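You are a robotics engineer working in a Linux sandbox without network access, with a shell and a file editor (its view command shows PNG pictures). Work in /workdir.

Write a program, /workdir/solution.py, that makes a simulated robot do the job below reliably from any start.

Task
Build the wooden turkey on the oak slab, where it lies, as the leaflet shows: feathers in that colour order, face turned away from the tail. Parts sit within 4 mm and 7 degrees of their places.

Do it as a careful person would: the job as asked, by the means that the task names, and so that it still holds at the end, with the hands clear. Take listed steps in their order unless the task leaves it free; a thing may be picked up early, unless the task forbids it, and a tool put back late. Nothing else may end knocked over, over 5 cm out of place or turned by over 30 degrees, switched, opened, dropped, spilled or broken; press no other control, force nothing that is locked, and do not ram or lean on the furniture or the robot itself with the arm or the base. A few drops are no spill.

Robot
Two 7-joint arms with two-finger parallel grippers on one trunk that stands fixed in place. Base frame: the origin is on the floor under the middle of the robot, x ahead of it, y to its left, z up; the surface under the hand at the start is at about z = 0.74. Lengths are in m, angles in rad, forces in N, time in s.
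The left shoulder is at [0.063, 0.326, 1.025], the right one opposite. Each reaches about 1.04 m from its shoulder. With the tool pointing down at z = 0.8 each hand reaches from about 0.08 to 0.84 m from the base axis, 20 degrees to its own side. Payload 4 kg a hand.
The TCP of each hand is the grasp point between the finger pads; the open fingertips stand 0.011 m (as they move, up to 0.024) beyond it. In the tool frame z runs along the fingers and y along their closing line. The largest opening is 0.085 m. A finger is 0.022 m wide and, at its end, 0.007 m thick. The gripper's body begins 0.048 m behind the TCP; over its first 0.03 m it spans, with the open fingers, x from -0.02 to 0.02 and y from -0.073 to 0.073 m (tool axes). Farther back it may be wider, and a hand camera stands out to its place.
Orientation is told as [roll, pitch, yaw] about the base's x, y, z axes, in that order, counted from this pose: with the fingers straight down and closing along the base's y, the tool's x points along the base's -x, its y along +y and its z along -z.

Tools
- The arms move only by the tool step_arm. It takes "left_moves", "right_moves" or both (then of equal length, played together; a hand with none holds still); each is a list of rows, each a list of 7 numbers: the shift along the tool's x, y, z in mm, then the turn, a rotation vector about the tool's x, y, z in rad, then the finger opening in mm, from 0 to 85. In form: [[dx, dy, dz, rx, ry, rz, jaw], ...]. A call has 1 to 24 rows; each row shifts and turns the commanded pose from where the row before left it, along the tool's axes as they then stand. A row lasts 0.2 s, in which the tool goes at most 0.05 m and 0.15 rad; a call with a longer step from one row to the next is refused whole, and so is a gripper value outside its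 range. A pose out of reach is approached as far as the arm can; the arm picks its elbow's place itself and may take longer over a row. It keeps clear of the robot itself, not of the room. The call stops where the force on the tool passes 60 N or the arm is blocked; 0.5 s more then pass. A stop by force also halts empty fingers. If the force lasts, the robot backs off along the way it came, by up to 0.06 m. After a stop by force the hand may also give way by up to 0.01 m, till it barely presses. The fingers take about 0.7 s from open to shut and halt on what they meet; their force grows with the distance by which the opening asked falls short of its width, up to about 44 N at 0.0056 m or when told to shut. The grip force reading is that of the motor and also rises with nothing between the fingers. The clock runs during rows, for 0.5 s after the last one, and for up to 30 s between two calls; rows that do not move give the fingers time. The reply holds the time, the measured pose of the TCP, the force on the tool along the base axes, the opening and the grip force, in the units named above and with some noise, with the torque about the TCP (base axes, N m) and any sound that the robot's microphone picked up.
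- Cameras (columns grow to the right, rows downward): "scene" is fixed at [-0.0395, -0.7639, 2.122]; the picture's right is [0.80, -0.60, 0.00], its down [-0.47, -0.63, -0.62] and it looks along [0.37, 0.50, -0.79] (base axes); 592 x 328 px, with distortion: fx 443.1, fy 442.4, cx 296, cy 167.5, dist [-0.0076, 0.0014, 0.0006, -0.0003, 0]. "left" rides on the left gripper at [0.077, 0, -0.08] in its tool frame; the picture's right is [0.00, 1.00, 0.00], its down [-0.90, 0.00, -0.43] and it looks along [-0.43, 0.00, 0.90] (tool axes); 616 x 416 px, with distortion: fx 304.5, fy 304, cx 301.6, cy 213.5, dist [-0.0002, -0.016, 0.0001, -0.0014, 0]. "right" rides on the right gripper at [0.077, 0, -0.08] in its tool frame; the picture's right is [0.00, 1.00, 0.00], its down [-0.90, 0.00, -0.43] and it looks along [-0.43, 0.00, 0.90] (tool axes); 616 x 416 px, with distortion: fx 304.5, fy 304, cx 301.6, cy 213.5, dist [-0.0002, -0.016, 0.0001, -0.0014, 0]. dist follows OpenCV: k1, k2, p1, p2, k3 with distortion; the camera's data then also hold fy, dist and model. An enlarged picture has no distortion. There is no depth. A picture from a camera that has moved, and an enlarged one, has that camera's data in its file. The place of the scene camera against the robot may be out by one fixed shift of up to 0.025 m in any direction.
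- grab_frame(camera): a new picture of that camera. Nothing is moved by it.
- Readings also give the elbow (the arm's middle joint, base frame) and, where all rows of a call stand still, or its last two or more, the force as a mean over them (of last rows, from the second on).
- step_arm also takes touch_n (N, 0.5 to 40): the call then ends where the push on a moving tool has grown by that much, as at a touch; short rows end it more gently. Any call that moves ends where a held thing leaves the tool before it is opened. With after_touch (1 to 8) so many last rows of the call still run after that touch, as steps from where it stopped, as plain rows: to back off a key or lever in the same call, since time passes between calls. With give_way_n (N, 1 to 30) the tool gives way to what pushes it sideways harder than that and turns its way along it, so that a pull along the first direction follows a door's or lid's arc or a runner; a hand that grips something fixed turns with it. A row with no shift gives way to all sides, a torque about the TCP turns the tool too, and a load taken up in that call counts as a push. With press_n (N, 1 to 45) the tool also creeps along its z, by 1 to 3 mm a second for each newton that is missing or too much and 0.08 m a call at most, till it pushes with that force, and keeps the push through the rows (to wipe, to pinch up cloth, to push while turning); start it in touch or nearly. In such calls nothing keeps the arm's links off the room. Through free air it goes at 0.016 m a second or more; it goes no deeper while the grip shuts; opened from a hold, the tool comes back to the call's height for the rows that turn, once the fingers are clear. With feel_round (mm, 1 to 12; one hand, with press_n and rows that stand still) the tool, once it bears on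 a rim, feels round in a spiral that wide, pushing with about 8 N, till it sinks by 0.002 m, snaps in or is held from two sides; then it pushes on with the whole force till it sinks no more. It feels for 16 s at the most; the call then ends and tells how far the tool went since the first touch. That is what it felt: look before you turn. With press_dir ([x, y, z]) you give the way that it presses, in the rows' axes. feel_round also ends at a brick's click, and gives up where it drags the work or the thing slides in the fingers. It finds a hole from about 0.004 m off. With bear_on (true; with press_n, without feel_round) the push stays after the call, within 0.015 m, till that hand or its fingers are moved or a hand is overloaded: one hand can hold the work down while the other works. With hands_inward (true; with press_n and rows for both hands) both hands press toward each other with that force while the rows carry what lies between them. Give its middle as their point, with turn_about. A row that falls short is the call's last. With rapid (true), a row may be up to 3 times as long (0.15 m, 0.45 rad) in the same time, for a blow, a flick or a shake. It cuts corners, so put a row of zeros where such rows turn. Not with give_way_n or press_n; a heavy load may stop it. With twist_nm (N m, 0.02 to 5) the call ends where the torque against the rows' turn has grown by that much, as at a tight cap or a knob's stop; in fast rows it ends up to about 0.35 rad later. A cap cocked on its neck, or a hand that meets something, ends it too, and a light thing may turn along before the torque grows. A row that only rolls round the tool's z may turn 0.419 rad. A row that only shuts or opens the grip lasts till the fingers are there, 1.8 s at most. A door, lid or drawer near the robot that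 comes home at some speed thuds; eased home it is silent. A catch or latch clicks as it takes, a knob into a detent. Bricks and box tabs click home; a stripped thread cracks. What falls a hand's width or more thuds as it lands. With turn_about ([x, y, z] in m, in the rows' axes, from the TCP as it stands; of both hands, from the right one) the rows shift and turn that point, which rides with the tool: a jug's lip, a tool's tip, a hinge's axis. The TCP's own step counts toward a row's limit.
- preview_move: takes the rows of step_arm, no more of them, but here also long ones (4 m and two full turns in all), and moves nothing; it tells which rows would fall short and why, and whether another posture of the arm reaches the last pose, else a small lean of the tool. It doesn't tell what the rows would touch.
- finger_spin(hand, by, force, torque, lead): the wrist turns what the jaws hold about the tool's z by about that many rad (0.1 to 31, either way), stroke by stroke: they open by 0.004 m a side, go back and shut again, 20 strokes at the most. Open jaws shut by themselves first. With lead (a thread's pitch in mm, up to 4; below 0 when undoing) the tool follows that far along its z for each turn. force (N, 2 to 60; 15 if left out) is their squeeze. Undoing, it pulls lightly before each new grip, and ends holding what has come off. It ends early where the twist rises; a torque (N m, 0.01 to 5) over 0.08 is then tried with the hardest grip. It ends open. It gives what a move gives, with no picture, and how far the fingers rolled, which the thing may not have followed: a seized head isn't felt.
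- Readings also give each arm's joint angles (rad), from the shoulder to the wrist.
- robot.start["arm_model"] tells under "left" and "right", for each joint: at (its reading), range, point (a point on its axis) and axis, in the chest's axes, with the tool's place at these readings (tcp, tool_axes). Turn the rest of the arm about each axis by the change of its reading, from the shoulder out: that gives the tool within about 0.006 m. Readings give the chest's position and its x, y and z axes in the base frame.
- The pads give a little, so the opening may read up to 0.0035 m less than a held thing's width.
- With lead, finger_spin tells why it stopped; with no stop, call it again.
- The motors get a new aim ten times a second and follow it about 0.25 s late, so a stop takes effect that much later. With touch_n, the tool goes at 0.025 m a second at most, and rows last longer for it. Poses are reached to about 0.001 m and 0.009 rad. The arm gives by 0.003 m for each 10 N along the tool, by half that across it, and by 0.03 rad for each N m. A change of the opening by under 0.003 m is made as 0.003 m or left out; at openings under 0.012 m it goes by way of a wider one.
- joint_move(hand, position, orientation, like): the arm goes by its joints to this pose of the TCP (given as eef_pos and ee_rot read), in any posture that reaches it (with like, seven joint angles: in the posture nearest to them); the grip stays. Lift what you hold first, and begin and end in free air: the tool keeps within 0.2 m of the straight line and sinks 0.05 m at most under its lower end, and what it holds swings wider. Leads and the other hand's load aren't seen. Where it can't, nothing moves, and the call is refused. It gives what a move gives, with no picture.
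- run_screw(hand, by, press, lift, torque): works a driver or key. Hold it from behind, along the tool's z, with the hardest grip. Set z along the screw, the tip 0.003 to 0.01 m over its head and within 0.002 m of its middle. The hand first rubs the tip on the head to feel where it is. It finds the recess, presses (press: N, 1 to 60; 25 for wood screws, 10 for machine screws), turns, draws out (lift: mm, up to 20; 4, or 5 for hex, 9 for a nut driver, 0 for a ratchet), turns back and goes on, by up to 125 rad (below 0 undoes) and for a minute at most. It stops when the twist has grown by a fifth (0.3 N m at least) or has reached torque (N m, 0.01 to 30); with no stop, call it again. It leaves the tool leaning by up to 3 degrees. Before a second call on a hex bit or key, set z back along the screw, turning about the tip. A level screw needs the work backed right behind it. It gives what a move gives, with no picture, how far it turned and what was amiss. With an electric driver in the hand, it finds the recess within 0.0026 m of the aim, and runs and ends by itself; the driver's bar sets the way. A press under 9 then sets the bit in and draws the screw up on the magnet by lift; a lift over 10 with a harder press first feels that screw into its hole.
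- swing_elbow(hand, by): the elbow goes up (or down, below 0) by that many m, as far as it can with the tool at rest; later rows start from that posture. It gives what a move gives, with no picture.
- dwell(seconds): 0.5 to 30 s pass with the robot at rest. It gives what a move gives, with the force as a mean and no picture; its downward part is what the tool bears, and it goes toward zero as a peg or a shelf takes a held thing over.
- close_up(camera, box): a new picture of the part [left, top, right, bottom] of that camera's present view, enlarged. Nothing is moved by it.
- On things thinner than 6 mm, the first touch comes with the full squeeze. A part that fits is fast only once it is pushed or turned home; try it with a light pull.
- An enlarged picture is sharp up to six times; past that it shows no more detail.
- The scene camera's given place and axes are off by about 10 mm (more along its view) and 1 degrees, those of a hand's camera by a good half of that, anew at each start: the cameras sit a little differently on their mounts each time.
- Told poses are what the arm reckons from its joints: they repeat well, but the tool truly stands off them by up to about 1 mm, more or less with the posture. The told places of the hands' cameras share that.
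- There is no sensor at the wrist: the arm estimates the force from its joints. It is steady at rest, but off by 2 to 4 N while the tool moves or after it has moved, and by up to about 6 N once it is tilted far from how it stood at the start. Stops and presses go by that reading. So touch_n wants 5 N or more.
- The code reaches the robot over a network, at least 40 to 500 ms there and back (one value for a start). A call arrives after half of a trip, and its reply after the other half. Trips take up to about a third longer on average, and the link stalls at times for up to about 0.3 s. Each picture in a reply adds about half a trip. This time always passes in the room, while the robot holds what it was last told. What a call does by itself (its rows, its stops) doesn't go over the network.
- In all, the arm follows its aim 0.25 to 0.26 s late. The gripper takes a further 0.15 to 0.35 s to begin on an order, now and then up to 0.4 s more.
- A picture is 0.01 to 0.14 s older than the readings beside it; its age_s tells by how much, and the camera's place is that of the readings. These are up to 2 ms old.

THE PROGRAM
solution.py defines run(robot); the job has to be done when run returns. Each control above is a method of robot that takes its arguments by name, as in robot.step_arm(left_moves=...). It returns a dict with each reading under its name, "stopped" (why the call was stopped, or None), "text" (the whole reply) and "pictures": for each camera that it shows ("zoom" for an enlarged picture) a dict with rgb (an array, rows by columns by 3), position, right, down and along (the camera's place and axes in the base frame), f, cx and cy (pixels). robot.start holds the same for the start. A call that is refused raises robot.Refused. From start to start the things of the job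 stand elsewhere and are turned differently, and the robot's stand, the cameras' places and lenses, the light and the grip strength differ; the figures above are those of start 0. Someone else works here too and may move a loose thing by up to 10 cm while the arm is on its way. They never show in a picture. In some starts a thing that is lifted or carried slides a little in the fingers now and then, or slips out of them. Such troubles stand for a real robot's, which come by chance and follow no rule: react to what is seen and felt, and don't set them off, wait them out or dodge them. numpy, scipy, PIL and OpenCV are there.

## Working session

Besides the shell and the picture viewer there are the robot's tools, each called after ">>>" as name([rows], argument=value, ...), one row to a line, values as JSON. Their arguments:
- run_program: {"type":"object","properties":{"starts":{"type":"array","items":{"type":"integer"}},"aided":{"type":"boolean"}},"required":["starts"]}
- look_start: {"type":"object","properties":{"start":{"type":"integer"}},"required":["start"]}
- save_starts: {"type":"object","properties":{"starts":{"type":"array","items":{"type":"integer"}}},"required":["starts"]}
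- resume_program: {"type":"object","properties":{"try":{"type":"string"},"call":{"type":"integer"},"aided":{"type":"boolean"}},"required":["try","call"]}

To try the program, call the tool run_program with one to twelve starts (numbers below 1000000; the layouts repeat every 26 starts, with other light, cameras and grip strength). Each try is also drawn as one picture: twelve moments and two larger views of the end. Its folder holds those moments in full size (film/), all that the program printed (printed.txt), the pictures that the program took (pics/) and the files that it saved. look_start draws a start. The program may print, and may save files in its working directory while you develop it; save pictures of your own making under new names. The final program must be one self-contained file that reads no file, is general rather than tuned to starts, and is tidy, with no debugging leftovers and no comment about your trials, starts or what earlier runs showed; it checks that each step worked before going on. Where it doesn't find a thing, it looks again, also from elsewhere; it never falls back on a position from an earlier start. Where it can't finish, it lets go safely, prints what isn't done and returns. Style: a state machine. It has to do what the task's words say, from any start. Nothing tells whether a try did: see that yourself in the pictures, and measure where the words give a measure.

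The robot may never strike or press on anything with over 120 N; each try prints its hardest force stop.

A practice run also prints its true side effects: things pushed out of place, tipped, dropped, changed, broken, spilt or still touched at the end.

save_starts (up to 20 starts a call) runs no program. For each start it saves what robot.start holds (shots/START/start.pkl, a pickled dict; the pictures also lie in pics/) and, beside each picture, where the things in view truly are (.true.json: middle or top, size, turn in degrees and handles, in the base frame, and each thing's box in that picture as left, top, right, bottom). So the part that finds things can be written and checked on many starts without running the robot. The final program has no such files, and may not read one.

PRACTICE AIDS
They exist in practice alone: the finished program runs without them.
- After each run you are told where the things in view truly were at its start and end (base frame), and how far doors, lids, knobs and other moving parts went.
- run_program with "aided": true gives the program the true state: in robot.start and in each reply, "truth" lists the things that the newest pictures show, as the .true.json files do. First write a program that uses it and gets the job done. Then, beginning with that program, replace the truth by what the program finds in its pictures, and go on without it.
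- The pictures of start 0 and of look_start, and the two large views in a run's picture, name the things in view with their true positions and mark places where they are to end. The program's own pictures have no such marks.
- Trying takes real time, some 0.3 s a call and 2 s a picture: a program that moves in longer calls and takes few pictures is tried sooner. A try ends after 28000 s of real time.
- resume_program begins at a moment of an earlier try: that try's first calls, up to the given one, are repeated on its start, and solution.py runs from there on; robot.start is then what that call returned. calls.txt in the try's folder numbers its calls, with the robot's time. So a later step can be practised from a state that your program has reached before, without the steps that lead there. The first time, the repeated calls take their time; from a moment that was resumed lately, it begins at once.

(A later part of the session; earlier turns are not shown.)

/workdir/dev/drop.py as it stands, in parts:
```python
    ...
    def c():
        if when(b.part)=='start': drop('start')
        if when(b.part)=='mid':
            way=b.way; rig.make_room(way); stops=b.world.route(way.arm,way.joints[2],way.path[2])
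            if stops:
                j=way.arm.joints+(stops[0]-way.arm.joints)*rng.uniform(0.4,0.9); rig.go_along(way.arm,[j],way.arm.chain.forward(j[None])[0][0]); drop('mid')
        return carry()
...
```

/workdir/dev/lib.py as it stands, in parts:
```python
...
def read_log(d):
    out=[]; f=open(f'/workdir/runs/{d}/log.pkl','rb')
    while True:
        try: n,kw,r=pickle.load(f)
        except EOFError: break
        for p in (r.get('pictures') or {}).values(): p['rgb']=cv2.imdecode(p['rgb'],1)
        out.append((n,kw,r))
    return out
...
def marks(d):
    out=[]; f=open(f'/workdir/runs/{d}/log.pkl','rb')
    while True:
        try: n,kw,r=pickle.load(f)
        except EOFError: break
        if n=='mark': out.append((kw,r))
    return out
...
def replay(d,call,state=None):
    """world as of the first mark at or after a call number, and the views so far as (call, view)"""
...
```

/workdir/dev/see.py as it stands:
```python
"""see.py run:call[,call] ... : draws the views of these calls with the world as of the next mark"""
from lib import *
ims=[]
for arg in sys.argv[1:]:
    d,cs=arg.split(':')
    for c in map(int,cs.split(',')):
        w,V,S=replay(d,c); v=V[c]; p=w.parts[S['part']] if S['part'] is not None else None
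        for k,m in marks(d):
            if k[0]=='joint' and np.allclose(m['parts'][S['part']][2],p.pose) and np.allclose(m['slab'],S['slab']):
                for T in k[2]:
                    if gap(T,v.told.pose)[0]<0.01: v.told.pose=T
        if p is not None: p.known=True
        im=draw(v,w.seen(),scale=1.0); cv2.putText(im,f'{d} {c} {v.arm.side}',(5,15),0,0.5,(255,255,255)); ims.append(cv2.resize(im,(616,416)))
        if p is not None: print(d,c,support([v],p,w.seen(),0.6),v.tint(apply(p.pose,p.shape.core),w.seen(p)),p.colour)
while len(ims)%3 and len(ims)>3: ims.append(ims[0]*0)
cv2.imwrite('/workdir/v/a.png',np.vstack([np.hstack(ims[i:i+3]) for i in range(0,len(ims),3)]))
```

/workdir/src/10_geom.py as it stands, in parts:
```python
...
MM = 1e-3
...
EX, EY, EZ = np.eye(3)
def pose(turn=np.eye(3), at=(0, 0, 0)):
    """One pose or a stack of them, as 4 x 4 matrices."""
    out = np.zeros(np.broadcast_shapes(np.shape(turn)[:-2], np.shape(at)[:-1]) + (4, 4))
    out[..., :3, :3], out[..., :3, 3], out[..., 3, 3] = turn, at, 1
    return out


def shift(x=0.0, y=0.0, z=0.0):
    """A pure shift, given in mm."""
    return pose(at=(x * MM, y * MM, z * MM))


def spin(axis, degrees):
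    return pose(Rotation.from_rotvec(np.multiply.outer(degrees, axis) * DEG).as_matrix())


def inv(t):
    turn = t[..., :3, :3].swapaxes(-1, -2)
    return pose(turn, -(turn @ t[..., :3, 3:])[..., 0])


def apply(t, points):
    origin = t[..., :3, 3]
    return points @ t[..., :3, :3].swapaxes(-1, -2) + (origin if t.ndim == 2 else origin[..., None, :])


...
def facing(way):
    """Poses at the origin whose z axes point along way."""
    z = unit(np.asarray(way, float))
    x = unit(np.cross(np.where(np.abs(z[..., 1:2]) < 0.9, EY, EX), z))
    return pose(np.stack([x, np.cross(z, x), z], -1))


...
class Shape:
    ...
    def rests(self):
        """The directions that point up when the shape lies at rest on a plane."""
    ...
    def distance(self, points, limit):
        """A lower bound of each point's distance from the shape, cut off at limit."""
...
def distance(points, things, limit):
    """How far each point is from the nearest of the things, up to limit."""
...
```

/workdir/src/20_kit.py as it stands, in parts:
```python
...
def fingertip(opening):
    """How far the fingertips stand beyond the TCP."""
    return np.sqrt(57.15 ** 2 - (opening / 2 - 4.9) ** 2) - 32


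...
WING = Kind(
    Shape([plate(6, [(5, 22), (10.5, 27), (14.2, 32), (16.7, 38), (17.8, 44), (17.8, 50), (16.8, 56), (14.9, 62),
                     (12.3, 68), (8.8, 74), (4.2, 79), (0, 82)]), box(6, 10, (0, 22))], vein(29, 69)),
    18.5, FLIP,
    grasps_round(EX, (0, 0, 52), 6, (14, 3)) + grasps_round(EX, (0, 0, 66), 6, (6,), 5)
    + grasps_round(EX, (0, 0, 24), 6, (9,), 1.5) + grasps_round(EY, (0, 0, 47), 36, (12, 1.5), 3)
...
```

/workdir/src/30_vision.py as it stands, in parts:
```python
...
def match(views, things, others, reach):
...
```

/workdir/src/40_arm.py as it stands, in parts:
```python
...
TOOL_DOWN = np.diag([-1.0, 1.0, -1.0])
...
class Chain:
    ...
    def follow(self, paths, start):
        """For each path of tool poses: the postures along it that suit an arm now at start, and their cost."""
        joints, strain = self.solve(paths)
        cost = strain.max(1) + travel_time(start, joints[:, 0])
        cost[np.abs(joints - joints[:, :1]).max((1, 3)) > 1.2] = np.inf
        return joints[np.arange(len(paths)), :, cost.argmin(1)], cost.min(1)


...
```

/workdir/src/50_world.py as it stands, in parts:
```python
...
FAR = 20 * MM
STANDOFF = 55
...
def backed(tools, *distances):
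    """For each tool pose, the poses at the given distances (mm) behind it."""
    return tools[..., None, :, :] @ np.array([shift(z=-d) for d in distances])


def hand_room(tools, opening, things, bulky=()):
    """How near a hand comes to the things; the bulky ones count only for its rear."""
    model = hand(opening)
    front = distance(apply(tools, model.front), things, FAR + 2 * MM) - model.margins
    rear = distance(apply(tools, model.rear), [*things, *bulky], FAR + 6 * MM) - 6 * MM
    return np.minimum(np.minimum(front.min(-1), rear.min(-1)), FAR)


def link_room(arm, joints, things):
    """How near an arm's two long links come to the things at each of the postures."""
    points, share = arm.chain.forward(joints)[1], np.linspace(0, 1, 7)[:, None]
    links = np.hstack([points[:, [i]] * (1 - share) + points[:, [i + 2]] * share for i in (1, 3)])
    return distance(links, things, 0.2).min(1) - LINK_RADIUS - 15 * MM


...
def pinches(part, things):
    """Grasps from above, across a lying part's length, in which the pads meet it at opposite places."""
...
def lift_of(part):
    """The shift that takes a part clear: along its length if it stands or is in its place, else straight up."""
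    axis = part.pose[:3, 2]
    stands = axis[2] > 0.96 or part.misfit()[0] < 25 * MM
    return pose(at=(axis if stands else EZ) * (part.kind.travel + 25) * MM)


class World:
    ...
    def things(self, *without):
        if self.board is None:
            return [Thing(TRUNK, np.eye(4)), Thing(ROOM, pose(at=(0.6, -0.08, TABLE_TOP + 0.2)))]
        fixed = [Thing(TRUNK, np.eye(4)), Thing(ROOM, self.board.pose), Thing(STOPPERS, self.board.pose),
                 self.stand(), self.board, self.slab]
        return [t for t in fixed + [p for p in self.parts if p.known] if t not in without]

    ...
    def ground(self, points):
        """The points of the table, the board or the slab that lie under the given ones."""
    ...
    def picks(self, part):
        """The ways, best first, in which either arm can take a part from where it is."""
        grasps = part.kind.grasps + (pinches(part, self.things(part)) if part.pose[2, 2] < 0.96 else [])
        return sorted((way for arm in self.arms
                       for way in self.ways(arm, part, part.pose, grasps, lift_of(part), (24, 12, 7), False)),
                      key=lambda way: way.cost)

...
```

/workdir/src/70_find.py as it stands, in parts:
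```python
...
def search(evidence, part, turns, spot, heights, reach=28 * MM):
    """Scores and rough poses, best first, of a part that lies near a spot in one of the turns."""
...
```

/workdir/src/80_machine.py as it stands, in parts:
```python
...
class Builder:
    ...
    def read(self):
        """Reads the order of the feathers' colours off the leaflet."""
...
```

```bash
cd /workdir && n=$(grep -n "DROP orange" runs/015_start19/trace.txt | tail -1 | cut -d: -f1); sed -n "$((n-22)),$((n+85))p" runs/015_start19/trace.txt | sed -E 's/ +/ /g' | grep -v "joint\|hold" | cut -c1-190; cat dev/nopick.py; cat dev/pickview.py
```

```text
[717|911s] RELEASE yellow feather
[722|920s] CHOOSE yellow feather
[722|920s] PICK orange feather
 TROUBLE PICK the orange feather is not where it was
[725|926s] RECOVER orange feather
[726|929s] CHECK_BOARD orange feather
 park right
[729|936s] CHOOSE orange feather
[729|936s] LOCATE orange feather
 identify 0.94
 examine orange feather [653.98 225.38 775.86] True [0.08 0. 1. ]
[736|953s] CHOOSE orange feather
[736|953s] PICK orange feather
 take left w6 c0.2 at[ 0. 2.36 90.81] z[ 0. -0.26 -0.97] dir [-0. -0.26 -0.97] corr [ 0.39 7.4 3.09 4.51 -0.17 -1.09] open 30
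 opening 6.0 F [0.5 1.1 0.6] err [ 0.32 -0.2 0.56 -0.06 -0.13 -0.02]
[744|975s] DECIDE orange feather
[745|975s] CARRY orange feather
 place left dir [ 0.02 -0.8 -0.6 ] watch [ 0.89 0.29 -0.36]
 DROP orange feather aim [628.54 117.63 925.7 ]
 TROUBLE AIM the orange feather slipped out of the left hand
[749|987s] RECOVER orange feather
[751|991s] CHECK_BOARD orange feather
 park right
[755|1001s] CHOOSE orange feather
[755|1001s] LOCATE orange feather
 identify 0.94
 examine orange feather [634.35 188.13 750.83] True [0.7 0.7 0.11]
[760|1012s] CHOOSE orange feather
[760|1012s] PICK orange feather
 take left w11 c19.2 at[17.29 29.63 74.05] z[-0.66 -0.7 -0.28] dir [-0.06 -0.15 -0.99] corr [ 1.98 0.38 -0.88 1.28 0.67 -1.44] open 35
 TROUBLE PICK the fingers shut to 0.0 mm on the orange feather
[767|1027s] RECOVER orange feather
[769|1031s] CHECK_BOARD orange feather
[771|1035s] CHOOSE orange feather
[771|1035s] LOCATE orange feather
 identify 0.97
 examine orange feather [619.62 191.35 750.9 ] True [ 1. -0. 0.]
[777|1049s] CHOOSE orange feather
[777|1049s] PICK orange feather
 take left w11 c14.6 at[25.86 0.13 31.4 ] z[-0.93 -0.04 -0.37] dir [ 0. -0.37 -0.93] corr [ 0.21 0.8 -0.2 -0.17 0.25 -0.02] open 35
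 opening 13.2 F [ 0.7 -1.2 2.7] err [-0.39 -0.36 -0.37 -0.24 0.15 -0.29]
[786|1072s] DECIDE orange feather
[787|1072s] HAND_OVER orange feather
 take right w36 c4.0 at[-11.63 0. 82. ] z[ 1. 0. -0.] dir [-0.01 0.96 -0.27] corr [ 0.87 0.17 -0.9 0.19 -0.1 0.04] open 56
 opening 35.5 F [ 3.5 -0.2 0.2] err [ 0.22 -0.12 0.35 -0.34 0.18 -0.1 ]
[798|1095s] DECIDE orange feather
[799|1095s] HAND_OVER orange feather
 take left w6 c2.0 at[ 0. 0. 103.12] z[ 0. 0. -1.] dir [-0.17 -0. -0.99] corr [ 0.59 -1.01 0.51 0.59 -0.03 0.05] open 26
 opening 6.0 F [1.8 3.3 2. ] err [-0.62 -0.17 -0.12 -0.13 -0.09 -0.26]
[811|1117s] DECIDE orange feather
[812|1117s] CARRY orange feather
 place left dir [ 0.01 -0.64 -0.77] watch [ 0.74 0.56 -0.37]
[814|1128s] AIM orange feather
[824|1132s] INSERT orange feather
 before push: tip [ 0.2 -0.28 1.49]
 push 4.5 None tip [-0.33 -0.52 -3.81] F [ 2.7 -0.94 0.77]
 push 20.5 None tip [ -0.35 -1.03 -19.19] F [ 1.1 -2.25 1.89]
[830|1139s] RELEASE orange feather
[835|1144s] CHOOSE orange feather
[835|1144s] PICK red feather
 take left w6 c0.0 at[ 0. 0. 91.12] z[ 0. 0. -1.] dir [-0. -0. -1.] corr [-0.01 -1.62 1.31 -0.02 -0.06 3.51] open 30
 opening 6.0 F [ 0.6 -1.1 1.8] err [-0.26 0.49 0.04 -0. -0.11 -0.09]
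[843|1158s] DECIDE red feather
[844|1158s] CARRY red feather
 place left dir [ 0.01 -0.86 -0.51] watch [ 0.78 0.29 -0.56]
 DROP red feather aim [629.94 144.67 886.81]
 TROUBLE AIM the red feather slipped out of the left hand
[848|1166s] RECOVER red feather
[850|1170s] CHECK_BOARD red feather
 park right
[853|1180s] CHOOSE red feather
[853|1180s] LOCATE red feather
 identify 0.95
 examine red feather [661.3 136.48 750.85] True [0.87 0.48 0.08]
[858|1191s] CHOOSE red feather
[858|1191s] PICK red feather
 TROUBLE PICK no way to bring the red feather to its place
[858|1191s] RECOVER red feather
[858|1191s] CHECK_BOARD red feather
[860|1205s] CHOOSE red feather
[860|1205s] PICK red feather
 TROUBLE PICK no way to bring the red feather to its place
[860|1205s] RECOVER red feather
[860|1205s] CHECK_BOARD red feather
[862|1210s] CHOOSE red feather
[862|1210s] PICK red feather
 TROUBLE PICK no way to bring the red feather to its place
[862|1210s] RECOVER red feather
[862|1210s] CHECK_BOARD red feather
from lib import *
d,c=sys.argv[1],int(sys.argv[2]); w,V,S=replay(d,c,'PICK')
p=next(p for p in w.parts if not p.seated); w.settle(p); th=w.things(p); print(p.pose[:3,:3].T,p.pose[:3,3]/MM, 'low',(apply(p.pose,p.shape.corners)[:,2].min()-w.board.pose[2,3])/MM)
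def gd(g): return f'w{g.width} c{g.cost:.1f} at{(g.tool[:3,3]/MM).round()} z{g.tool[:3,2].round(1)}'
G=pinches(p,th); print(len(G)); names=['trunk','room','stoppers','stand','board','slab']+[q.name for q in th[6:]]
for g in G[:40:2]:
    T=p.pose@g.tool; r=[hand_room(T,g.width+7,[t]) for t in th]; i=np.argsort(r)[:2]
    print(gd(g),'dir',T[:3,2].round(1),[(names[k],round(r[k]/MM,1)) for k in i])
"""pickview.py part run... : the last look before the first pick of a part, refitted, and the first look at the hold"""
from lib import *
ims=[]
for d in sys.argv[2:]:
    tr=open(f'/workdir/runs/{d}/trace.txt').read(); import re
    c0=int(re.search(r'\[(\d+)\|\d+s\] PICK '+sys.argv[1],tr).group(1))
    L=[x for x in read_log(d) if x[0]!='mark']; cs=[k for k in range(c0+1,min(c0+30,len(L))) if L[k][0]=='close_up'][:2]
    for i,c in enumerate(cs):
        w,V,S=replay(d,c); v=V[c]; p=w.parts[S['part']]
        if i==0:
            w0,_,_=replay(d,c0,'PICK'); p.put(w0.parts[S['part']].pose,doubt(2,1.5,pose(at=p.shape.centre))); v.told.put(v.told.guess); print(d,fit([v],[p],w.seen(),(1.5,3)),p.pose[2,:3],p.centre)
        p.known=True; im=draw(v,w.seen()); cv2.putText(im,f'{d} {c}',(5,15),0,0.5,(255,255,255)); ims.append(cv2.resize(im,(480,324)))
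while len(ims)%4: ims.append(ims[0]*0)
cv2.imwrite('/workdir/v/a.png',np.vstack([np.hstack(ims[i:i+4]) for i in range(0,len(ims),4)]))
```

```bash
cd /workdir && ./py dev/nopick.py 015_start19 858 | cut -c1-170; cd dev; python3 see.py 015_start19:855,857,858,723,724,725 
```

```text
[[-0.29 -0.39  0.87]
 [ 0.65  0.59  0.48]
 [-0.7   0.71  0.08]] [702.55  97.07 752.88] low 0.0
18
w12 c8.2 at[18. 10. 19.] z[-0.9 -0.5 -0.1] dir [-0. -0. -1.] [('tail', np.float64(-7.3)), ('board', np.float64(1.6))]
w12 c9.8 at[19. 11. 25.] z[-0.8 -0.5 -0.3] dir [ 0.1 -0.1 -1. ] [('orange feather', np.float64(-8.1)), ('tail', np.float64(-7.8))]
w12 c7.9 at[17. 10. 24.] z[-0.9 -0.5 -0.1] dir [-0. -0. -1.] [('tail', np.float64(-7.9)), ('board', np.float64(1.6))]
w12 c8.8 at[19. 11. 15.] z[-0.9 -0.5  0.1] dir [-0.1  0.1 -1. ] [('board', np.float64(1.2)), ('hat', np.float64(2.3))]
w10 c16.7 at[21. 12. 11.] z[-0.8 -0.5  0.3] dir [-0.3  0.3 -0.9] [('board', np.float64(2.8)), ('hat', np.float64(3.4))]
w10 c23.2 at[13. 30. 89.] z[-0.4 -0.6 -0.7] dir [ 0.3 -0.7 -0.7] [('board', np.float64(-0.9)), ('room', np.float64(16.3))]
w12 c22.2 at[20. 11.  6.] z[-0.7 -0.4  0.6] dir [-0.5  0.5 -0.8] [('hat', np.float64(-3.4)), ('board', np.float64(2.0))]
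w10 c24.4 at[21. 12. 18.] z[-0.7 -0.4  0.6] dir [-0.5  0.5 -0.8] [('hat', np.float64(-1.6)), ('stoppers', np.float64(1.9))]
w11 c28.0 at[21. 11. 16.] z[-0.8 -0.5 -0.3] dir [ 0.1 -0.1 -1. ] [('orange feather', np.float64(-8.4)), ('tail', np.float64(-6.8))]
015_start19 855 (0.12678113562147675, 324) [-0.   -0.01 -0.02] redTraceback (most recent call last):
  File "/workdir/dev/see.py", line 7, in <module>
    w,V,S=replay(d,c); v=V[c]; p=w.parts[S['part']] if S['part'] is not None else None
                         ~^^^
KeyError: 857
```

```bash
cd /workdir/dev; sed -n '853,860p;722,726p' ../runs/015_start19/calls.txt; python3 see.py 015_start19:855,858,725 
```

```text
722 919.8 s close_up
723 924.1 s step_arm
724 926.4 s step_arm
725 926.5 s close_up
726 929.4 s step_arm
853 1179.9 s grab_frame
854 1181.7 s step_arm
855 1181.9 s grab_frame
856 1187.0 s close_up
857 1190.6 s step_arm
858 1190.6 s close_up
859 1204.6 s step_arm
860 1204.7 s grab_frame
015_start19 855 (0.12678113562147675, 324) [-0.   -0.01 -0.02] red
015_start19 858 (0.3319671463247379, 350) [ 1.13  0.29 -0.19] red
015_start19 725 (0.6079169715343988, 75) [ 0.69  0.57 -0.55] orange
```

View /workdir/v/a.png

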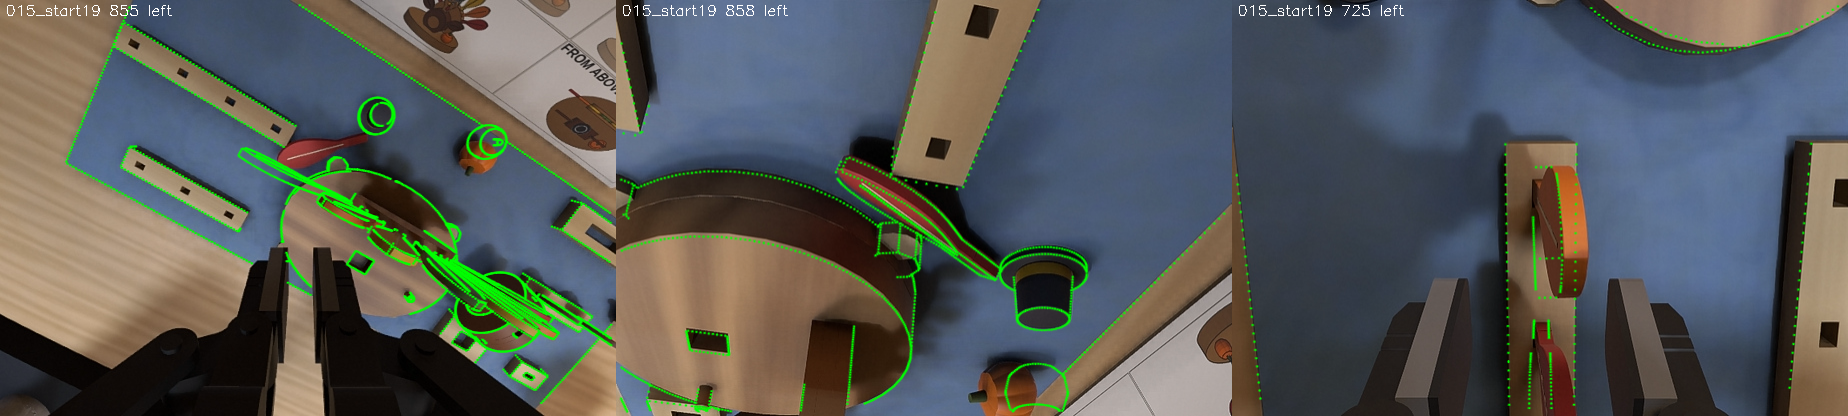

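```bash
cd /workdir && for s in 3 7 9 10 11 13 15 16 18 19 14; do grep -B1 "shut to\|met something\|not come free" runs/015_start$s/trace.txt | sed -E "s/ +/ /g; s/^/$s/" | cut -c1-170 | grep -v "^$s--"; done; echo; grep -h "take" runs/015_*/trace.txt | awk '{c=substr($4,2)+0; if (c>5) print}' | wc -l; grep -H "refused" runs/01[45]_*/printed.txt | cut -c1-170; grep -H TROUBLE runs/01[45]_*/trace.txt | grep -v "slipped\|shut to" | sed -E 's/runs.//; s/.trace.txt: +TROUBLE//' | sort | uniq -c | cut -c1-160
```

```text
9 take right w36 c11.9 at[22.38 2.4 92.15] z[-0.99 -0.11 -0.01] dir [-0.13 0.28 -0.95] corr [ 2.75 -0.35 -1.41 -0.65 -0.56 0.08] open 60
9 TROUBLE PICK the fingers shut to 0.0 mm on the orange feather
9 take left w37 c14.4 at[20.13 -7.32 93.92] z[-0.98 0.2 0.06] dir [ 0.25 0.21 -0.95] corr [ 2.25 -0.03 -3.93 0.46 -2.17 0.12] open 61
9 TROUBLE PICK the fingers shut to 0.0 mm on the orange feather
9 take right w38 c13.6 at[24.35 -1.76 88.24] z[-1. -0.04 0.06] dir [-0.01 0.19 -0.98] corr [-2.12 -0.3 -0.9 0.52 0.73 -0.05] open 62
9 TROUBLE PICK the fingers shut to 0.0 mm on the orange feather
9 take right w33 c15.4 at[ 23.83 -4.92 102.91] z[-0.99 0.03 -0.1 ] dir [-0. 0. -1.] corr [-1.49 -0.58 0.24 0.06 0.13 -0.15] open 57
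9 TROUBLE PICK the fingers shut to 0.0 mm on the orange feather
13 take right w38 c12.7 at[23.29 -2.68 40.49] z[-0.98 0.07 0.16] dir [ 0.14 0.07 -0.99] corr [ 0.4 0.05 -0.76 0.4 0.97 0.35] open 62
13 TROUBLE PICK the fingers shut to 0.0 mm on the wing
15 take left w12 c19.0 at[18.69 13.9 25.06] z[-0.79 -0.55 -0.26] dir [ 0.01 -0.17 -0.99] corr [-0.72 -0.07 0.42 -0.45 0.21 0.04] open 24
15 TROUBLE PICK the fingers shut to 5.9 mm on the orange feather
18 take right w24 c10.2 at[ 17.57 -11.97 20.96] z[-0.81 0.56 0.19] dir [-0. 0.37 -0.93] corr [ 0.48 -0.02 0.14 0.22 -0.17 0.01] open 48
18 TROUBLE PICK the fingers shut to 0.0 mm on the head
19 take left w11 c19.2 at[17.29 29.63 74.05] z[-0.66 -0.7 -0.28] dir [-0.06 -0.15 -0.99] corr [ 1.98 0.38 -0.88 1.28 0.67 -1.44] open 35
19 TROUBLE PICK the fingers shut to 0.0 mm on the orange feather

37
runs/014_start26/printed.txt:  refused joint_move it found no way there; nothing moved
runs/015_start15/printed.txt:  refused joint_move it found no way there; nothing moved
runs/015_start15/printed.txt:  refused joint_move it found no way there; nothing moved
runs/015_start3/printed.txt:  refused joint_move it found no way there; nothing moved
runs/015_start3/printed.txt:  refused joint_move it found no way there; nothing moved
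runs/015_start3/printed.txt:  refused joint_move it found no way there; nothing moved
runs/015_start3/printed.txt:carry: the left arm refused a move: it found no way there; nothing moved
runs/015_start3/printed.txt:  refused joint_move it found no way there; nothing moved
runs/015_start3/printed.txt:  refused joint_move it found no way there; nothing moved
runs/015_start5/printed.txt:  refused joint_move it found no way there; nothing moved
runs/015_start5/printed.txt:  refused joint_move it found no way there; nothing moved
runs/015_start5/printed.txt:  refused joint_move it found no way there; nothing moved
runs/015_start5/printed.txt:put_down: the left arm refused a move: it found no way there; nothing moved
runs/015_start7/printed.txt:  refused joint_move it found no way there; nothing moved
runs/015_start7/printed.txt:  refused joint_move it found no way there; nothing moved
runs/015_start7/printed.txt:  refused joint_move it found no way there; nothing moved
runs/015_start7/printed.txt:carry: the right arm refused a move: it found no way there; nothing moved
runs/015_start7/printed.txt:  refused joint_move it found no way there; nothing moved
runs/015_start7/printed.txt:  refused joint_move it found no way there; nothing moved
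      1 014_start26 HAND_OVER the head is not clearly seen in the hand
      1 014_start26 INSERT the wing does not go in
      1 014_start26 PICK the fingers met something on the way to the body
      2 014_start27 CARRY no free way for the right arm
      1 014_start32 LOCATE the arms cannot get out of each other's way
      1 014_start4 RELEASE the hat is not in its place
      1 014_start8 PICK no way to bring the wing to its place
      1 014_start8 RELEASE the red feather is not in its place
      1 015_start14 LOCATE no place to look from
      3 015_start14 LOCATE not found: head
      1 015_start15 LOCATE not found: hat
      4 015_start15 PICK no way to bring the hat to its place
      1 015_start18 PICK the left arm stopped: stopped in row 6 (left hand): the arm was blocked (hand on something outside); the commanded pose is now the meas
      1 015_start19 AIM the tail and its place are not clearly seen
      4 015_start19 INSERT the red feather does not go in
      5 015_start19 PICK no way to bring the red feather to its place
      1 015_start19 PICK the orange feather is not where it was
      1 015_start3 AIM the pumpkin and its place are not clearly seen
      1 015_start3 CARRY the left arm refused a move: it found no way there; nothing moved
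      1 015_start3 LOCATE not found: pumpkin
      5 015_start5 AIM the red feather and its place are not clearly seen
      1 015_start5 PUT_DOWN the left arm refused a move: it found no way there; nothing moved
      1 015_start7 CARRY the right arm refused a move: it found no way there; nothing moved
      1 015_start9 AIM the yellow feather and its place are not clearly seen
      1 015_start9 INSERT the red feather does not go in
```

```bash
cd /workdir && cat > dev/ref.py <<'E'
from lib import *
for d in sys.argv[1:]:
    L=[x for x in read_log(d) if x[0]!='mark']; last=None
    for k,(n,kw,r) in enumerate(L):
        if 'refused' in r:
            s=kw['hand']; o='left' if s=='right' else 'right'
            print(d,k,s,'from',np.array(last[s+'_joint angles']),'to',np.array(kw['like']),'tcp',np.array(last[s+'_eef_pos']),np.array(kw['position']),'other',np.array(last[o+'_eef_pos']))
        elif 'left_eef_pos' in r: last=r
E
./py dev/ref.py 014_start26 015_start15 015_start3 015_start5 015_start7 | sed -E 's/ +/ /g'; cat > dev/takes.py <<'E'
"""takes.py RUN: for costly takes: fingertip heights over the ground"""
from lib import *
import re
for d in sys.argv[1:]:
    L=[x for x in read_log(d) if x[0]!='mark']; lines=open(f'/workdir/runs/{d}/trace.txt').read().split('\n'); M=marks(d); B=[m['board'] for k,m in M if m['board'] is not None][-1]
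    for i,l in enumerate(lines):
        m=re.match(r'\[(\d+)\|\d+s\] PICK (.*)',l)
        if not m: continue
        t=next((x for x in lines[i+1:i+4] if 'take' in x),None)
        if not t or float(re.search(r' c([\d.]+)',t).group(1))<5: continue
        res=lines[lines.index(t,i)+1]; side=t.split()[1]; w=float(re.search(r' w([\d.]+)',t).group(1))
        k=next((k for k in range(int(m.group(1))+1,int(m.group(1))+25) if L[k][0]=='step_arm' and (L[k][1].get(side+'_moves') or [[1]*7])[-1][6]==0),None)
        if k is None: continue
        r=L[k-1][2]; T=pose(Rotation.from_euler("xyz", r[f"{side}_ee_rot"]).as_matrix() @ TOOL_DOWN,r[f'{side}_eef_pos'])
        tips=apply(T,np.array([(x,s*w/2,fingertip(w)) for s in(-1,1) for x in(-11,11)])*MM)
        print(d,k,m.group(2),'w',w,'tips z',((tips[:,2]-B[2,3])/MM).round(1),'F',L[k][2][side+'_force'],res.strip()[:50])
E
./py dev/takes.py 015_start9 015_start13 015_start15 015_start19 015_start10 015_start11 015_start16 015_start7 015_start3 | sed -E 's/ +/ /g'
```

```text
014_start26 406 right from [0.18 0.7 0. 1.65 0.04 1. 0.6 ] to [0.79 0.16 0. 2.27 2.29 0.2 0.91] tcp [ 0.48 -0.26 0.82] [ 0.44 -0.01 1. ] other [0.4 0.42 1.03]
015_start15 692 right from [-0.04 0.81 0.01 1.63 -1.73 0.36 1.56] to [ 0.68 0.3 0. 1.21 -0.22 1.7 2.54] tcp [ 0.77 -0.26 0.86] [ 0.34 -0.02 1.15] other [0.54 0.14 0.87]
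015_start15 693 right from [-0.04 0.81 0.01 1.63 -1.73 0.36 1.56] to [ 0.32 0.55 0.01 1.42 -0.97 1.03 2.05] tcp [ 0.77 -0.26 0.86] [0.56 0.07 1.06] other [0.54 0.14 0.87]
015_start3 391 left from [ 0.17 0.68 0.18 1.73 -1.12 1.52 -0.5 ] to [ 0.36 0.34 0. 1.5 2.62 -1.17 -0.19] tcp [0.44 0.04 0.99] [0.47 0.02 1.07] other [ 0.43 -0.08 1.03]
015_start3 393 left from [ 0.3 0.51 0.14 1.61 0.67 0.16 -0.28] to [ 0.36 0.34 0. 1.5 2.62 -1.17 -0.19] tcp [0.77 0.23 1.04] [0.47 0.02 1.07] other [ 0.43 -0.08 1.03]
015_start3 394 left from [ 0.3 0.51 0.14 1.61 0.67 0.16 -0.28] to [ 0.33 0.42 0.07 1.55 1.65 -0.5 -0.23] tcp [0.77 0.23 1.04] [ 0.7 -0. 1.16] other [ 0.43 -0.08 1.03]
015_start3 397 left from [ 0.3 0.16 0. 1.98 1.15 0.26 -0.78] to [ 0.36 0.41 0. 1.66 2.54 -0.97 -0.04] tcp [0.62 0.23 1.08] [0.47 0.02 0.99] other [ 0.43 -0.08 1.03]
015_start3 398 left from [ 0.3 0.16 0. 1.98 1.15 0.26 -0.78] to [ 0.33 0.28 0. 1.82 1.85 -0.35 -0.41] tcp [0.62 0.23 1.08] [0.61 0.03 1.09] other [ 0.43 -0.08 1.03]
015_start5 280 left from [ 0.37 0.95 -0.11 0.92 2.53 -1.1 1.4 ] to [-0.25 0.41 0. 1.98 0. 0.75 1.04] tcp [ 0.63 -0.12 0.93] [0.43 0.42 0.87] other [ 0.4 -0.42 1.03]
015_start5 281 left from [ 0.37 0.95 -0.11 0.92 2.53 -1.1 1.4 ] to [ 0.06 0.68 -0.06 1.45 1.26 -0.17 1.22] tcp [ 0.63 -0.12 0.93] [0.85 0.2 1.04] other [ 0.4 -0.42 1.03]
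015_start5 283 left from [ 0.22 0.82 -0.07 1.18 1.9 -0.65 1.3 ] to [ 0.06 0.68 -0.06 1.45 1.26 -0.17 1.22] tcp [ 0.78 -0.05 1.03] [0.85 0.2 1.04] other [ 0.4 -0.42 1.03]
015_start7 379 right from [-0.19 0.49 0.01 1.99 -1.16 1.77 -0.22] to [ 0.33 0.37 0. 1.65 2.56 -1.02 -0.05] tcp [ 0.37 -0.11 1.12] [ 0.47 -0.04 1.01] other [0.42 0.06 1.05]
015_start7 381 right from [ 0.08 0.43 0.02 1.81 0.66 0.37 -0.1 ] to [ 0.33 0.37 0. 1.65 2.56 -1.02 -0.05] tcp [ 0.65 -0.36 0.96] [ 0.47 -0.04 1.01] other [0.43 0.06 1.05]
015_start7 382 right from [ 0.08 0.43 0.02 1.81 0.66 0.37 -0.1 ] to [ 0.2 0.4 0.01 1.73 1.61 -0.33 -0.08] tcp [ 0.65 -0.36 0.96] [ 0.7 -0.1 1.09] other [0.43 0.06 1.05]
015_start7 384 right from [ 0.08 0.43 0.02 1.81 0.66 0.37 -0.1 ] to [ 0.32 0.36 0. 1.66 2.55 -1.03 -0.04] tcp [ 0.65 -0.36 0.96] [ 0.47 -0.04 1.01] other [0.43 0.06 1.05]
015_start7 385 right from [ 0.08 0.43 0.02 1.81 0.66 0.37 -0.1 ] to [ 0.2 0.4 0.01 1.74 1.61 -0.33 -0.07] tcp [ 0.65 -0.36 0.96] [ 0.7 -0.1 1.09] other [0.43 0.06 1.05]
015_start9 240 orange feather w 36.0 tips z [18. 14. 27.2 23.2] F [0.7, -1.0, 2.7] TROUBLE PICK the fingers shut to 0.0 mm on the ora
015_start9 259 orange feather w 37.0 tips z [28. 23.4 19.1 14.5] F [-4.0, 4.2, 6.9] TROUBLE PICK the fingers shut to 0.0 mm on the ora
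015_start9 277 orange feather w 38.0 tips z [18.2 22.4 17.8 22. ] F [-1.4, -0.3, 0.1] TROUBLE PICK the fingers shut to 0.0 mm on the ora
015_start9 305 orange feather w 33.0 tips z [21.1 21.3 21. 21.2] F [-1.5, -0.5, 1.8] TROUBLE PICK the fingers shut to 0.0 mm on the ora
015_start9 342 orange feather w 37.0 tips z [7.4 6.9 8. 7.4] F [-2.6, 3.0, 1.7] opening 37.3 F [-2.6 3. 1.7] err [-0.19 0.86 
015_start13 319 red feather w 12.0 tips z [ 5.6 9.8 8.5 12.8] F [-1.2, 0.5, 0.3] opening 13.3 F [-1.2 0.5 0.3] err [0.38 0.08 0.1
015_start13 520 wing w 33.0 tips z [9.8 2.1 9.7 2. ] F [2.8, 0.5, -0.7] opening 33.7 F [ 2.8 0.5 -0.7] err [-2.72 -1.95 -
015_start13 545 wing w 38.0 tips z [6. 2.5 5.9 2.5] F [-2.6, 1.3, 4.9] TROUBLE PICK the fingers shut to 0.0 mm on the win
015_start13 563 wing w 35.0 tips z [10.2 2.2 10.1 2. ] F [-0.6, 1.0, 0.0] opening 35.7 F [-0.6 1. 0. ] err [ 0. -0.48 -
015_start15 282 yellow feather w 38.0 tips z [5.7 1.9 7.4 3.5] F [-1.9, -0.6, 0.2] opening 36.3 F [-1.9 -0.6 0.2] err [-0.62 -0.44 -
015_start15 356 orange feather w 12.0 tips z [7.7 3.9 7.8 4.1] F [0.6, -0.1, -0.8] TROUBLE PICK the fingers shut to 5.9 mm on the ora
015_start15 408 orange feather w 12.0 tips z [6.3 6.3 3.4 3.4] F [-3.3, 0.0, 0.4] opening 7.0 F [-3.3 0. 0.4] err [-0.47 1.78 1
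015_start15 688 head w 8.0 tips z [ 4.5 18.6 1.7 15.8] F [-1.1, -0.3, -1.0] opening 8.1 F [-1.1 -0.3 -1. ] err [ 0.16 0.09 0
015_start15 736 head w 8.0 tips z [19.1 5.2 20.7 6.7] F [0.5, -0.9, 0.1] opening 8.1 F [ 0.5 -0.9 0.1] err [ 0.18 0.53 -0
015_start19 767 orange feather w 11.0 tips z [24.9 21.4 24.7 21.1] F [3.4, -0.5, 1.5] TROUBLE PICK the fingers shut to 0.0 mm on the ora
015_start19 785 orange feather w 11.0 tips z [10.2 2.1 10.3 2.1] F [0.7, -1.2, 2.7] opening 13.2 F [ 0.7 -1.2 2.7] err [-0.39 -0.36 -
015_start10 558 head w 20.0 tips z [ 3.6 7.5 12.5 16.5] F [-2.2, 3.1, 0.3] opening 19.9 F [-2.2 3.1 0.3] err [ 0.35 0.01 -
015_start10 592 head w 41.0 tips z [ 3.2 11.5 3.1 11.4] F [-1.6, -2.2, 0.2] opening 40.7 F [-1.6 -2.2 0.2] err [ 0.16 0.2 -
015_start11 539 head w 44.0 tips z [ 9.8 13.7 -0.7 3.2] F [-1.1, -1.1, 1.3] opening 43.7 F [-1.1 -1.1 1.3] err [-0.59 0.2 
015_start16 475 head w 20.0 tips z [11.5 11.4 20.9 20.8] F [-0.6, -1.4, 1.6] opening 20.0 F [-0.6 -1.4 1.6] err [-0.2 0.03 -
015_start7 363 body w 27.0 tips z [22.1 30.1 27.9 35.9] F [-0.7, -0.6, -0.2] opening 26.4 F [-0.7 -0.6 -0.2] err [-0.35 -0.51 
015_start7 484 wing w 36.0 tips z [41.4 52.4 41.4 52.4] F [-0.7, 0.5, -1.1] opening 36.0 F [-0.7 0.5 -1.1] err [-0.5 -0.51 -
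015_start7 526 wing w 6.0 tips z [39.6 47.8 39.6 47.7] F [0.4, 0.0, 1.8] opening 6.0 F [0.4 0. 1.8] err [-0.17 -0.42 -1.01
015_start7 573 head w 25.0 tips z [-0.2 -0.2 -0.2 -0.2] F [1.7, -0.3, 0.7] opening 24.8 F [ 1.7 -0.3 0.7] err [ 0.2 0.77 -
015_start7 610 head w 41.0 tips z [-1.3 7. -1.6 6.7] F [1.2, 0.0, 1.2] opening 40.8 F [1.2 0. 1.2] err [ 0.53 0.64 0. 
015_start3 375 body w 26.0 tips z [29.8 26.3 29.9 26.3] F [-0.3, 1.0, 0.1] opening 26.0 F [-0.3 1. 0.1] err [-0.5 0.23 
015_start3 505 pumpkin w 38.0 tips z [18.2 21.4 8.4 11.6] F [-2.9, 0.5, 0.1] opening 39.1 F [-2.9 0.5 0.1] err [-0.05 -0.22 -
015_start3 528 pumpkin w 38.0 tips z [ 9.9 16. 6.3 12.4] F [-1.7, -0.4, -1.0] opening 39.6 F [-1.7 -0.4 -1. ] err [-0.52 0.43 -
015_start3 864 wing w 36.0 tips z [40.1 51.2 39.9 50.9] F [-0.5, 0.5, 0.3] opening 36.1 F [-0.5 0.5 0.3] err [-0.38 0.36 -
015_start3 914 head w 44.0 tips z [ 6.4 14.8 6.8 15.3] F [-2.4, -0.9, -2.0] opening 42.8 F [-2.4 -0.9 -2. ] err [-0.9 -0.27 -
015_start3 1001 hat w 42.0 tips z [12.9 -2. 12.5 -2.4] F [2.0, -1.1, 0.5] opening 41.6 F [ 2. -1.1 0.5] err [-0.34 0.19 -
```

```bash
cd /workdir && cat > /tmp/q.py <<'E'
from lib import *
w,V,S=replay('015_start19',858,'PICK')
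p=next(p for p in w.parts if not p.seated); th=w.things(p)
P=w.picks(p); print(len(P))
names=['trunk','room','stoppers','stand','board','slab']+[q.name for q in th[6:]]
for g in pinches(p,th):
    T=p.pose@g.tool; path=np.array([T@shift(z=-STANDOFF),T,lift_of(p)@T])
    out=[]
    for a in w.arms:
        j,c=a.chain.follow(path[None],a.joints); out.append((round(c[0],1),round(link_room(a,j[0],th).min()/MM)))
    r=[min(hand_room(backed(T,0,18,36,55),g.width+7,[t]).min(),hand_room(path[1:],g.width,[t]).min()) for t in th]; i=np.argsort(r)[:2]
    print(g.width,round(g.cost,1),T[:3,2].round(1),out,[(names[k],round(r[k]/MM,1)) for k in i])
E
cp /tmp/q.py dev/q.py; ./py dev/q.py | sed 's/np.float64//g'
```

```text
0
12 8.2 [-0. -0. -1.] [((2.5), 55), ((inf), 32)] [('tail', (-7.3)), ('orange feather', (-1.4))]
12 8.2 [-0. -0. -1.] [((2.2), 55), ((inf), 32)] [('tail', (-7.3)), ('orange feather', (-6.9))]
12 9.8 [ 0.1 -0.1 -1. ] [((2.6), 69), ((inf), 40)] [('orange feather', (-8.7)), ('tail', (-7.8))]
12 9.8 [ 0.1 -0.1 -1. ] [((1.9), 69), ((inf), 40)] [('orange feather', (-8.7)), ('tail', (-7.8))]
12 7.9 [-0. -0. -1.] [((2.5), 57), ((inf), 31)] [('tail', (-7.9)), ('orange feather', (-3.0))]
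12 7.9 [-0. -0. -1.] [((2.2), 57), ((inf), 31)] [('orange feather', (-7.9)), ('tail', (-7.9))]
12 8.8 [-0.1  0.1 -1. ] [((inf), 44), ((inf), 32)] [('board', (1.1)), ('hat', (2.3))]
12 8.8 [-0.1  0.1 -1. ] [((inf), 44), ((inf), 32)] [('orange feather', (-8.4)), ('yellow feather', (-0.5))]
10 16.7 [-0.3  0.3 -0.9] [((inf), 24), ((inf), 24)] [('board', (2.7)), ('hat', (2.7))]
10 16.7 [-0.3  0.3 -0.9] [((inf), 24), ((inf), 24)] [('board', (2.7)), ('hat', (2.7))]
10 23.2 [ 0.3 -0.7 -0.7] [((4.1), 133), ((inf), 30)] [('board', (-0.9)), ('room', (16.3))]
10 23.2 [ 0.3 -0.7 -0.7] [((1.0), 133), ((inf), 30)] [('board', (-0.9)), ('room', (16.3))]
12 22.2 [-0.5  0.5 -0.8] [((inf), -21), ((inf), 16)] [('hat', (-3.5)), ('board', (1.9))]
12 22.2 [-0.5  0.5 -0.8] [((inf), -21), ((inf), 16)] [('hat', (-3.5)), ('board', (1.9))]
10 24.4 [-0.5  0.5 -0.8] [((inf), -20), ((inf), 12)] [('hat', (-1.7)), ('stoppers', (1.9))]
10 24.4 [-0.5  0.5 -0.8] [((inf), -20), ((inf), 12)] [('hat', (-1.7)), ('stoppers', (1.9))]
11 28.0 [ 0.1 -0.1 -1. ] [((2.6), 68), ((inf), 37)] [('orange feather', (-8.4)), ('tail', (-6.9))]
11 28.0 [ 0.1 -0.1 -1. ] [((1.9), 68), ((inf), 37)] [('orange feather', (-8.4)), ('tail', (-6.9))]
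```

```bash
cd /workdir && nproc; cat dev/sim.py | head -50; cat > dev/cover.py <<'E'
"""cover.py RUN CALL part [lie]: map of where the part can be picked from at its turn"""
from lib import *
from multiprocessing import Pool
d,c,name=sys.argv[1],int(sys.argv[2]),sys.argv[3]; w,V,S=replay(d,c,'PICK')
p=[q for q in w.parts if q.name.endswith(name)][-1]; k=w.parts.index(p)
for q in w.parts[:k]: q.pose=q.goal; q.seated=q.known=True
for q in w.parts[k+1:]: q.known=q.kind is WING
for a,y in zip(w.arms,(0.42,-0.42)):
    T=pose(TOOL_DOWN,(0.4,y,1.03)); a.joints=a.chain.follow(T[None,None],a.joints)[0][0,0]; a.pose=T; a.load=None
xs=np.arange(220,-161,-20); ys=np.arange(300,-301,-25); rng=np.random.default_rng(0)
def one(xy):
    x,y=xy; rng=np.random.default_rng(abs(int(x*1000+y)))
    R=spin(EZ,rng.uniform(0,360))
    if len(sys.argv)>4: R=R@inv(facing(p.shape.rests[rng.integers(min(2,len(p.shape.rests)))] if sys.argv[4]=='flat' else p.shape.rests[rng.integers(len(p.shape.rests))]))
    g=w.ground(apply(w.board.pose,np.array([[x,y,0]])*MM))[0]; T=R@pose(at=-p.shape.centre); T=pose(at=g-apply(T,p.shape.corners)[:,2].min()*EZ)@T; p.pose=T
    if distance(apply(T,p.shape.fine_skin)+MM*EZ,w.things(p),FAR).min()<0: return '#'
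    P=w.picks(p)
    if not P: return 'X'
    return str(min(9,int(P[0].cost/4)))
with Pool(8) as pool: out=np.array(pool.map(one,[(x,y) for x in xs for y in ys])).reshape(len(xs),-1)
for x,row in zip(xs,out): print(f'{x:5d}',' '.join(row))
E
time ./py dev/cover.py 015_start19 858 hat;  ./py dev/cover.py 015_start19 858 pumpkin
```

```text
2
"""dry run of the machine on the kinematic stand-in with perfect perception"""
import lib,sys
from fake import *
lib.refine=lambda *a,**k:None; lib.support=lambda *a,**k:(0.9,100); lib.fits_colour=lambda *a:True
lib.View=lambda p,told,*a:type('V',(),dict(told=told))
def dry(d,verbose=1,edit=None,only=None):
    s=int(d.split('start')[1]); S=[m for k,m in marks(d) if m['parts'] and all(p[3] for p in m['parts'])][0]; R=Fake(start_of(s%26)); b=Builder(R); w=b.world; restore(w,S)
    for a in w.arms: a.aim=a.pose; a.jaw=85.
    if edit: edit(w)
    take=b.take
    def tk(way,tool): R.arms[way.arm.side].width=way.grasp.width; take(way,tool); log.append(f"{way.arm.side[0].upper()}w{way.grasp.width}z{way.grasp.tool[2,3]/MM:.0f}c{way.grasp.cost:.1f}t{np.degrees(np.arccos(min(1,-tool[2,2]))):.0f}")
    b.take=tk; st=State.CHOOSE; log=[]; t0=time.time(); last=None; tl=0
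    def flush():
        if log and verbose: print(f'  {last.name}:',*log,f'{R.t-tl:.0f}s')
    while st not in(State.DONE,State.INSPECT):
        try:
            if st is State.INSERT: a=b.holder; b.rig.move(a,[b.tool_for(-b.part.kind.travel)]); st=State.RELEASE; log.append(f"-> t{np.degrees(np.arccos(min(1,-a.pose[2,2]))):.0f} watch{unit(b.part.pose[:3,3]-a.other.camera[:3,3]).round(1)}")
            if st is State.PICK and only and not any(k in b.part.name for k in only): b.part.pose=b.part.goal; b.part.seated=True; st=State.CHOOSE
            st=getattr(b,st.name.lower())()
        except Trouble as e:
            log.append(f'TROUBLE {st.name} {e}'); b.part.pose=b.part.goal; b.part.seated=b.part.known=True
            for a in w.arms: a.load=None; R.arms[a.side].width=0
            st=State.CHOOSE
        if b.part is not last: flush(); log=[]; last=b.part; tl=R.t
        if len(log)>8: log.append('LOOP'); flush(); return
    print(d,'sim',round(R.t),'joint moves',R.jm,'cpu',round(time.time()-t0))
if __name__=='__main__':
    for d in sys.argv[1].split(','): dry(d,only=sys.argv[2].split(',') if len(sys.argv)>2 else None)
Still running in the background as job /tmp/bash_jobs.1000/08cfdf8a4f23 (pid 6721).
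```

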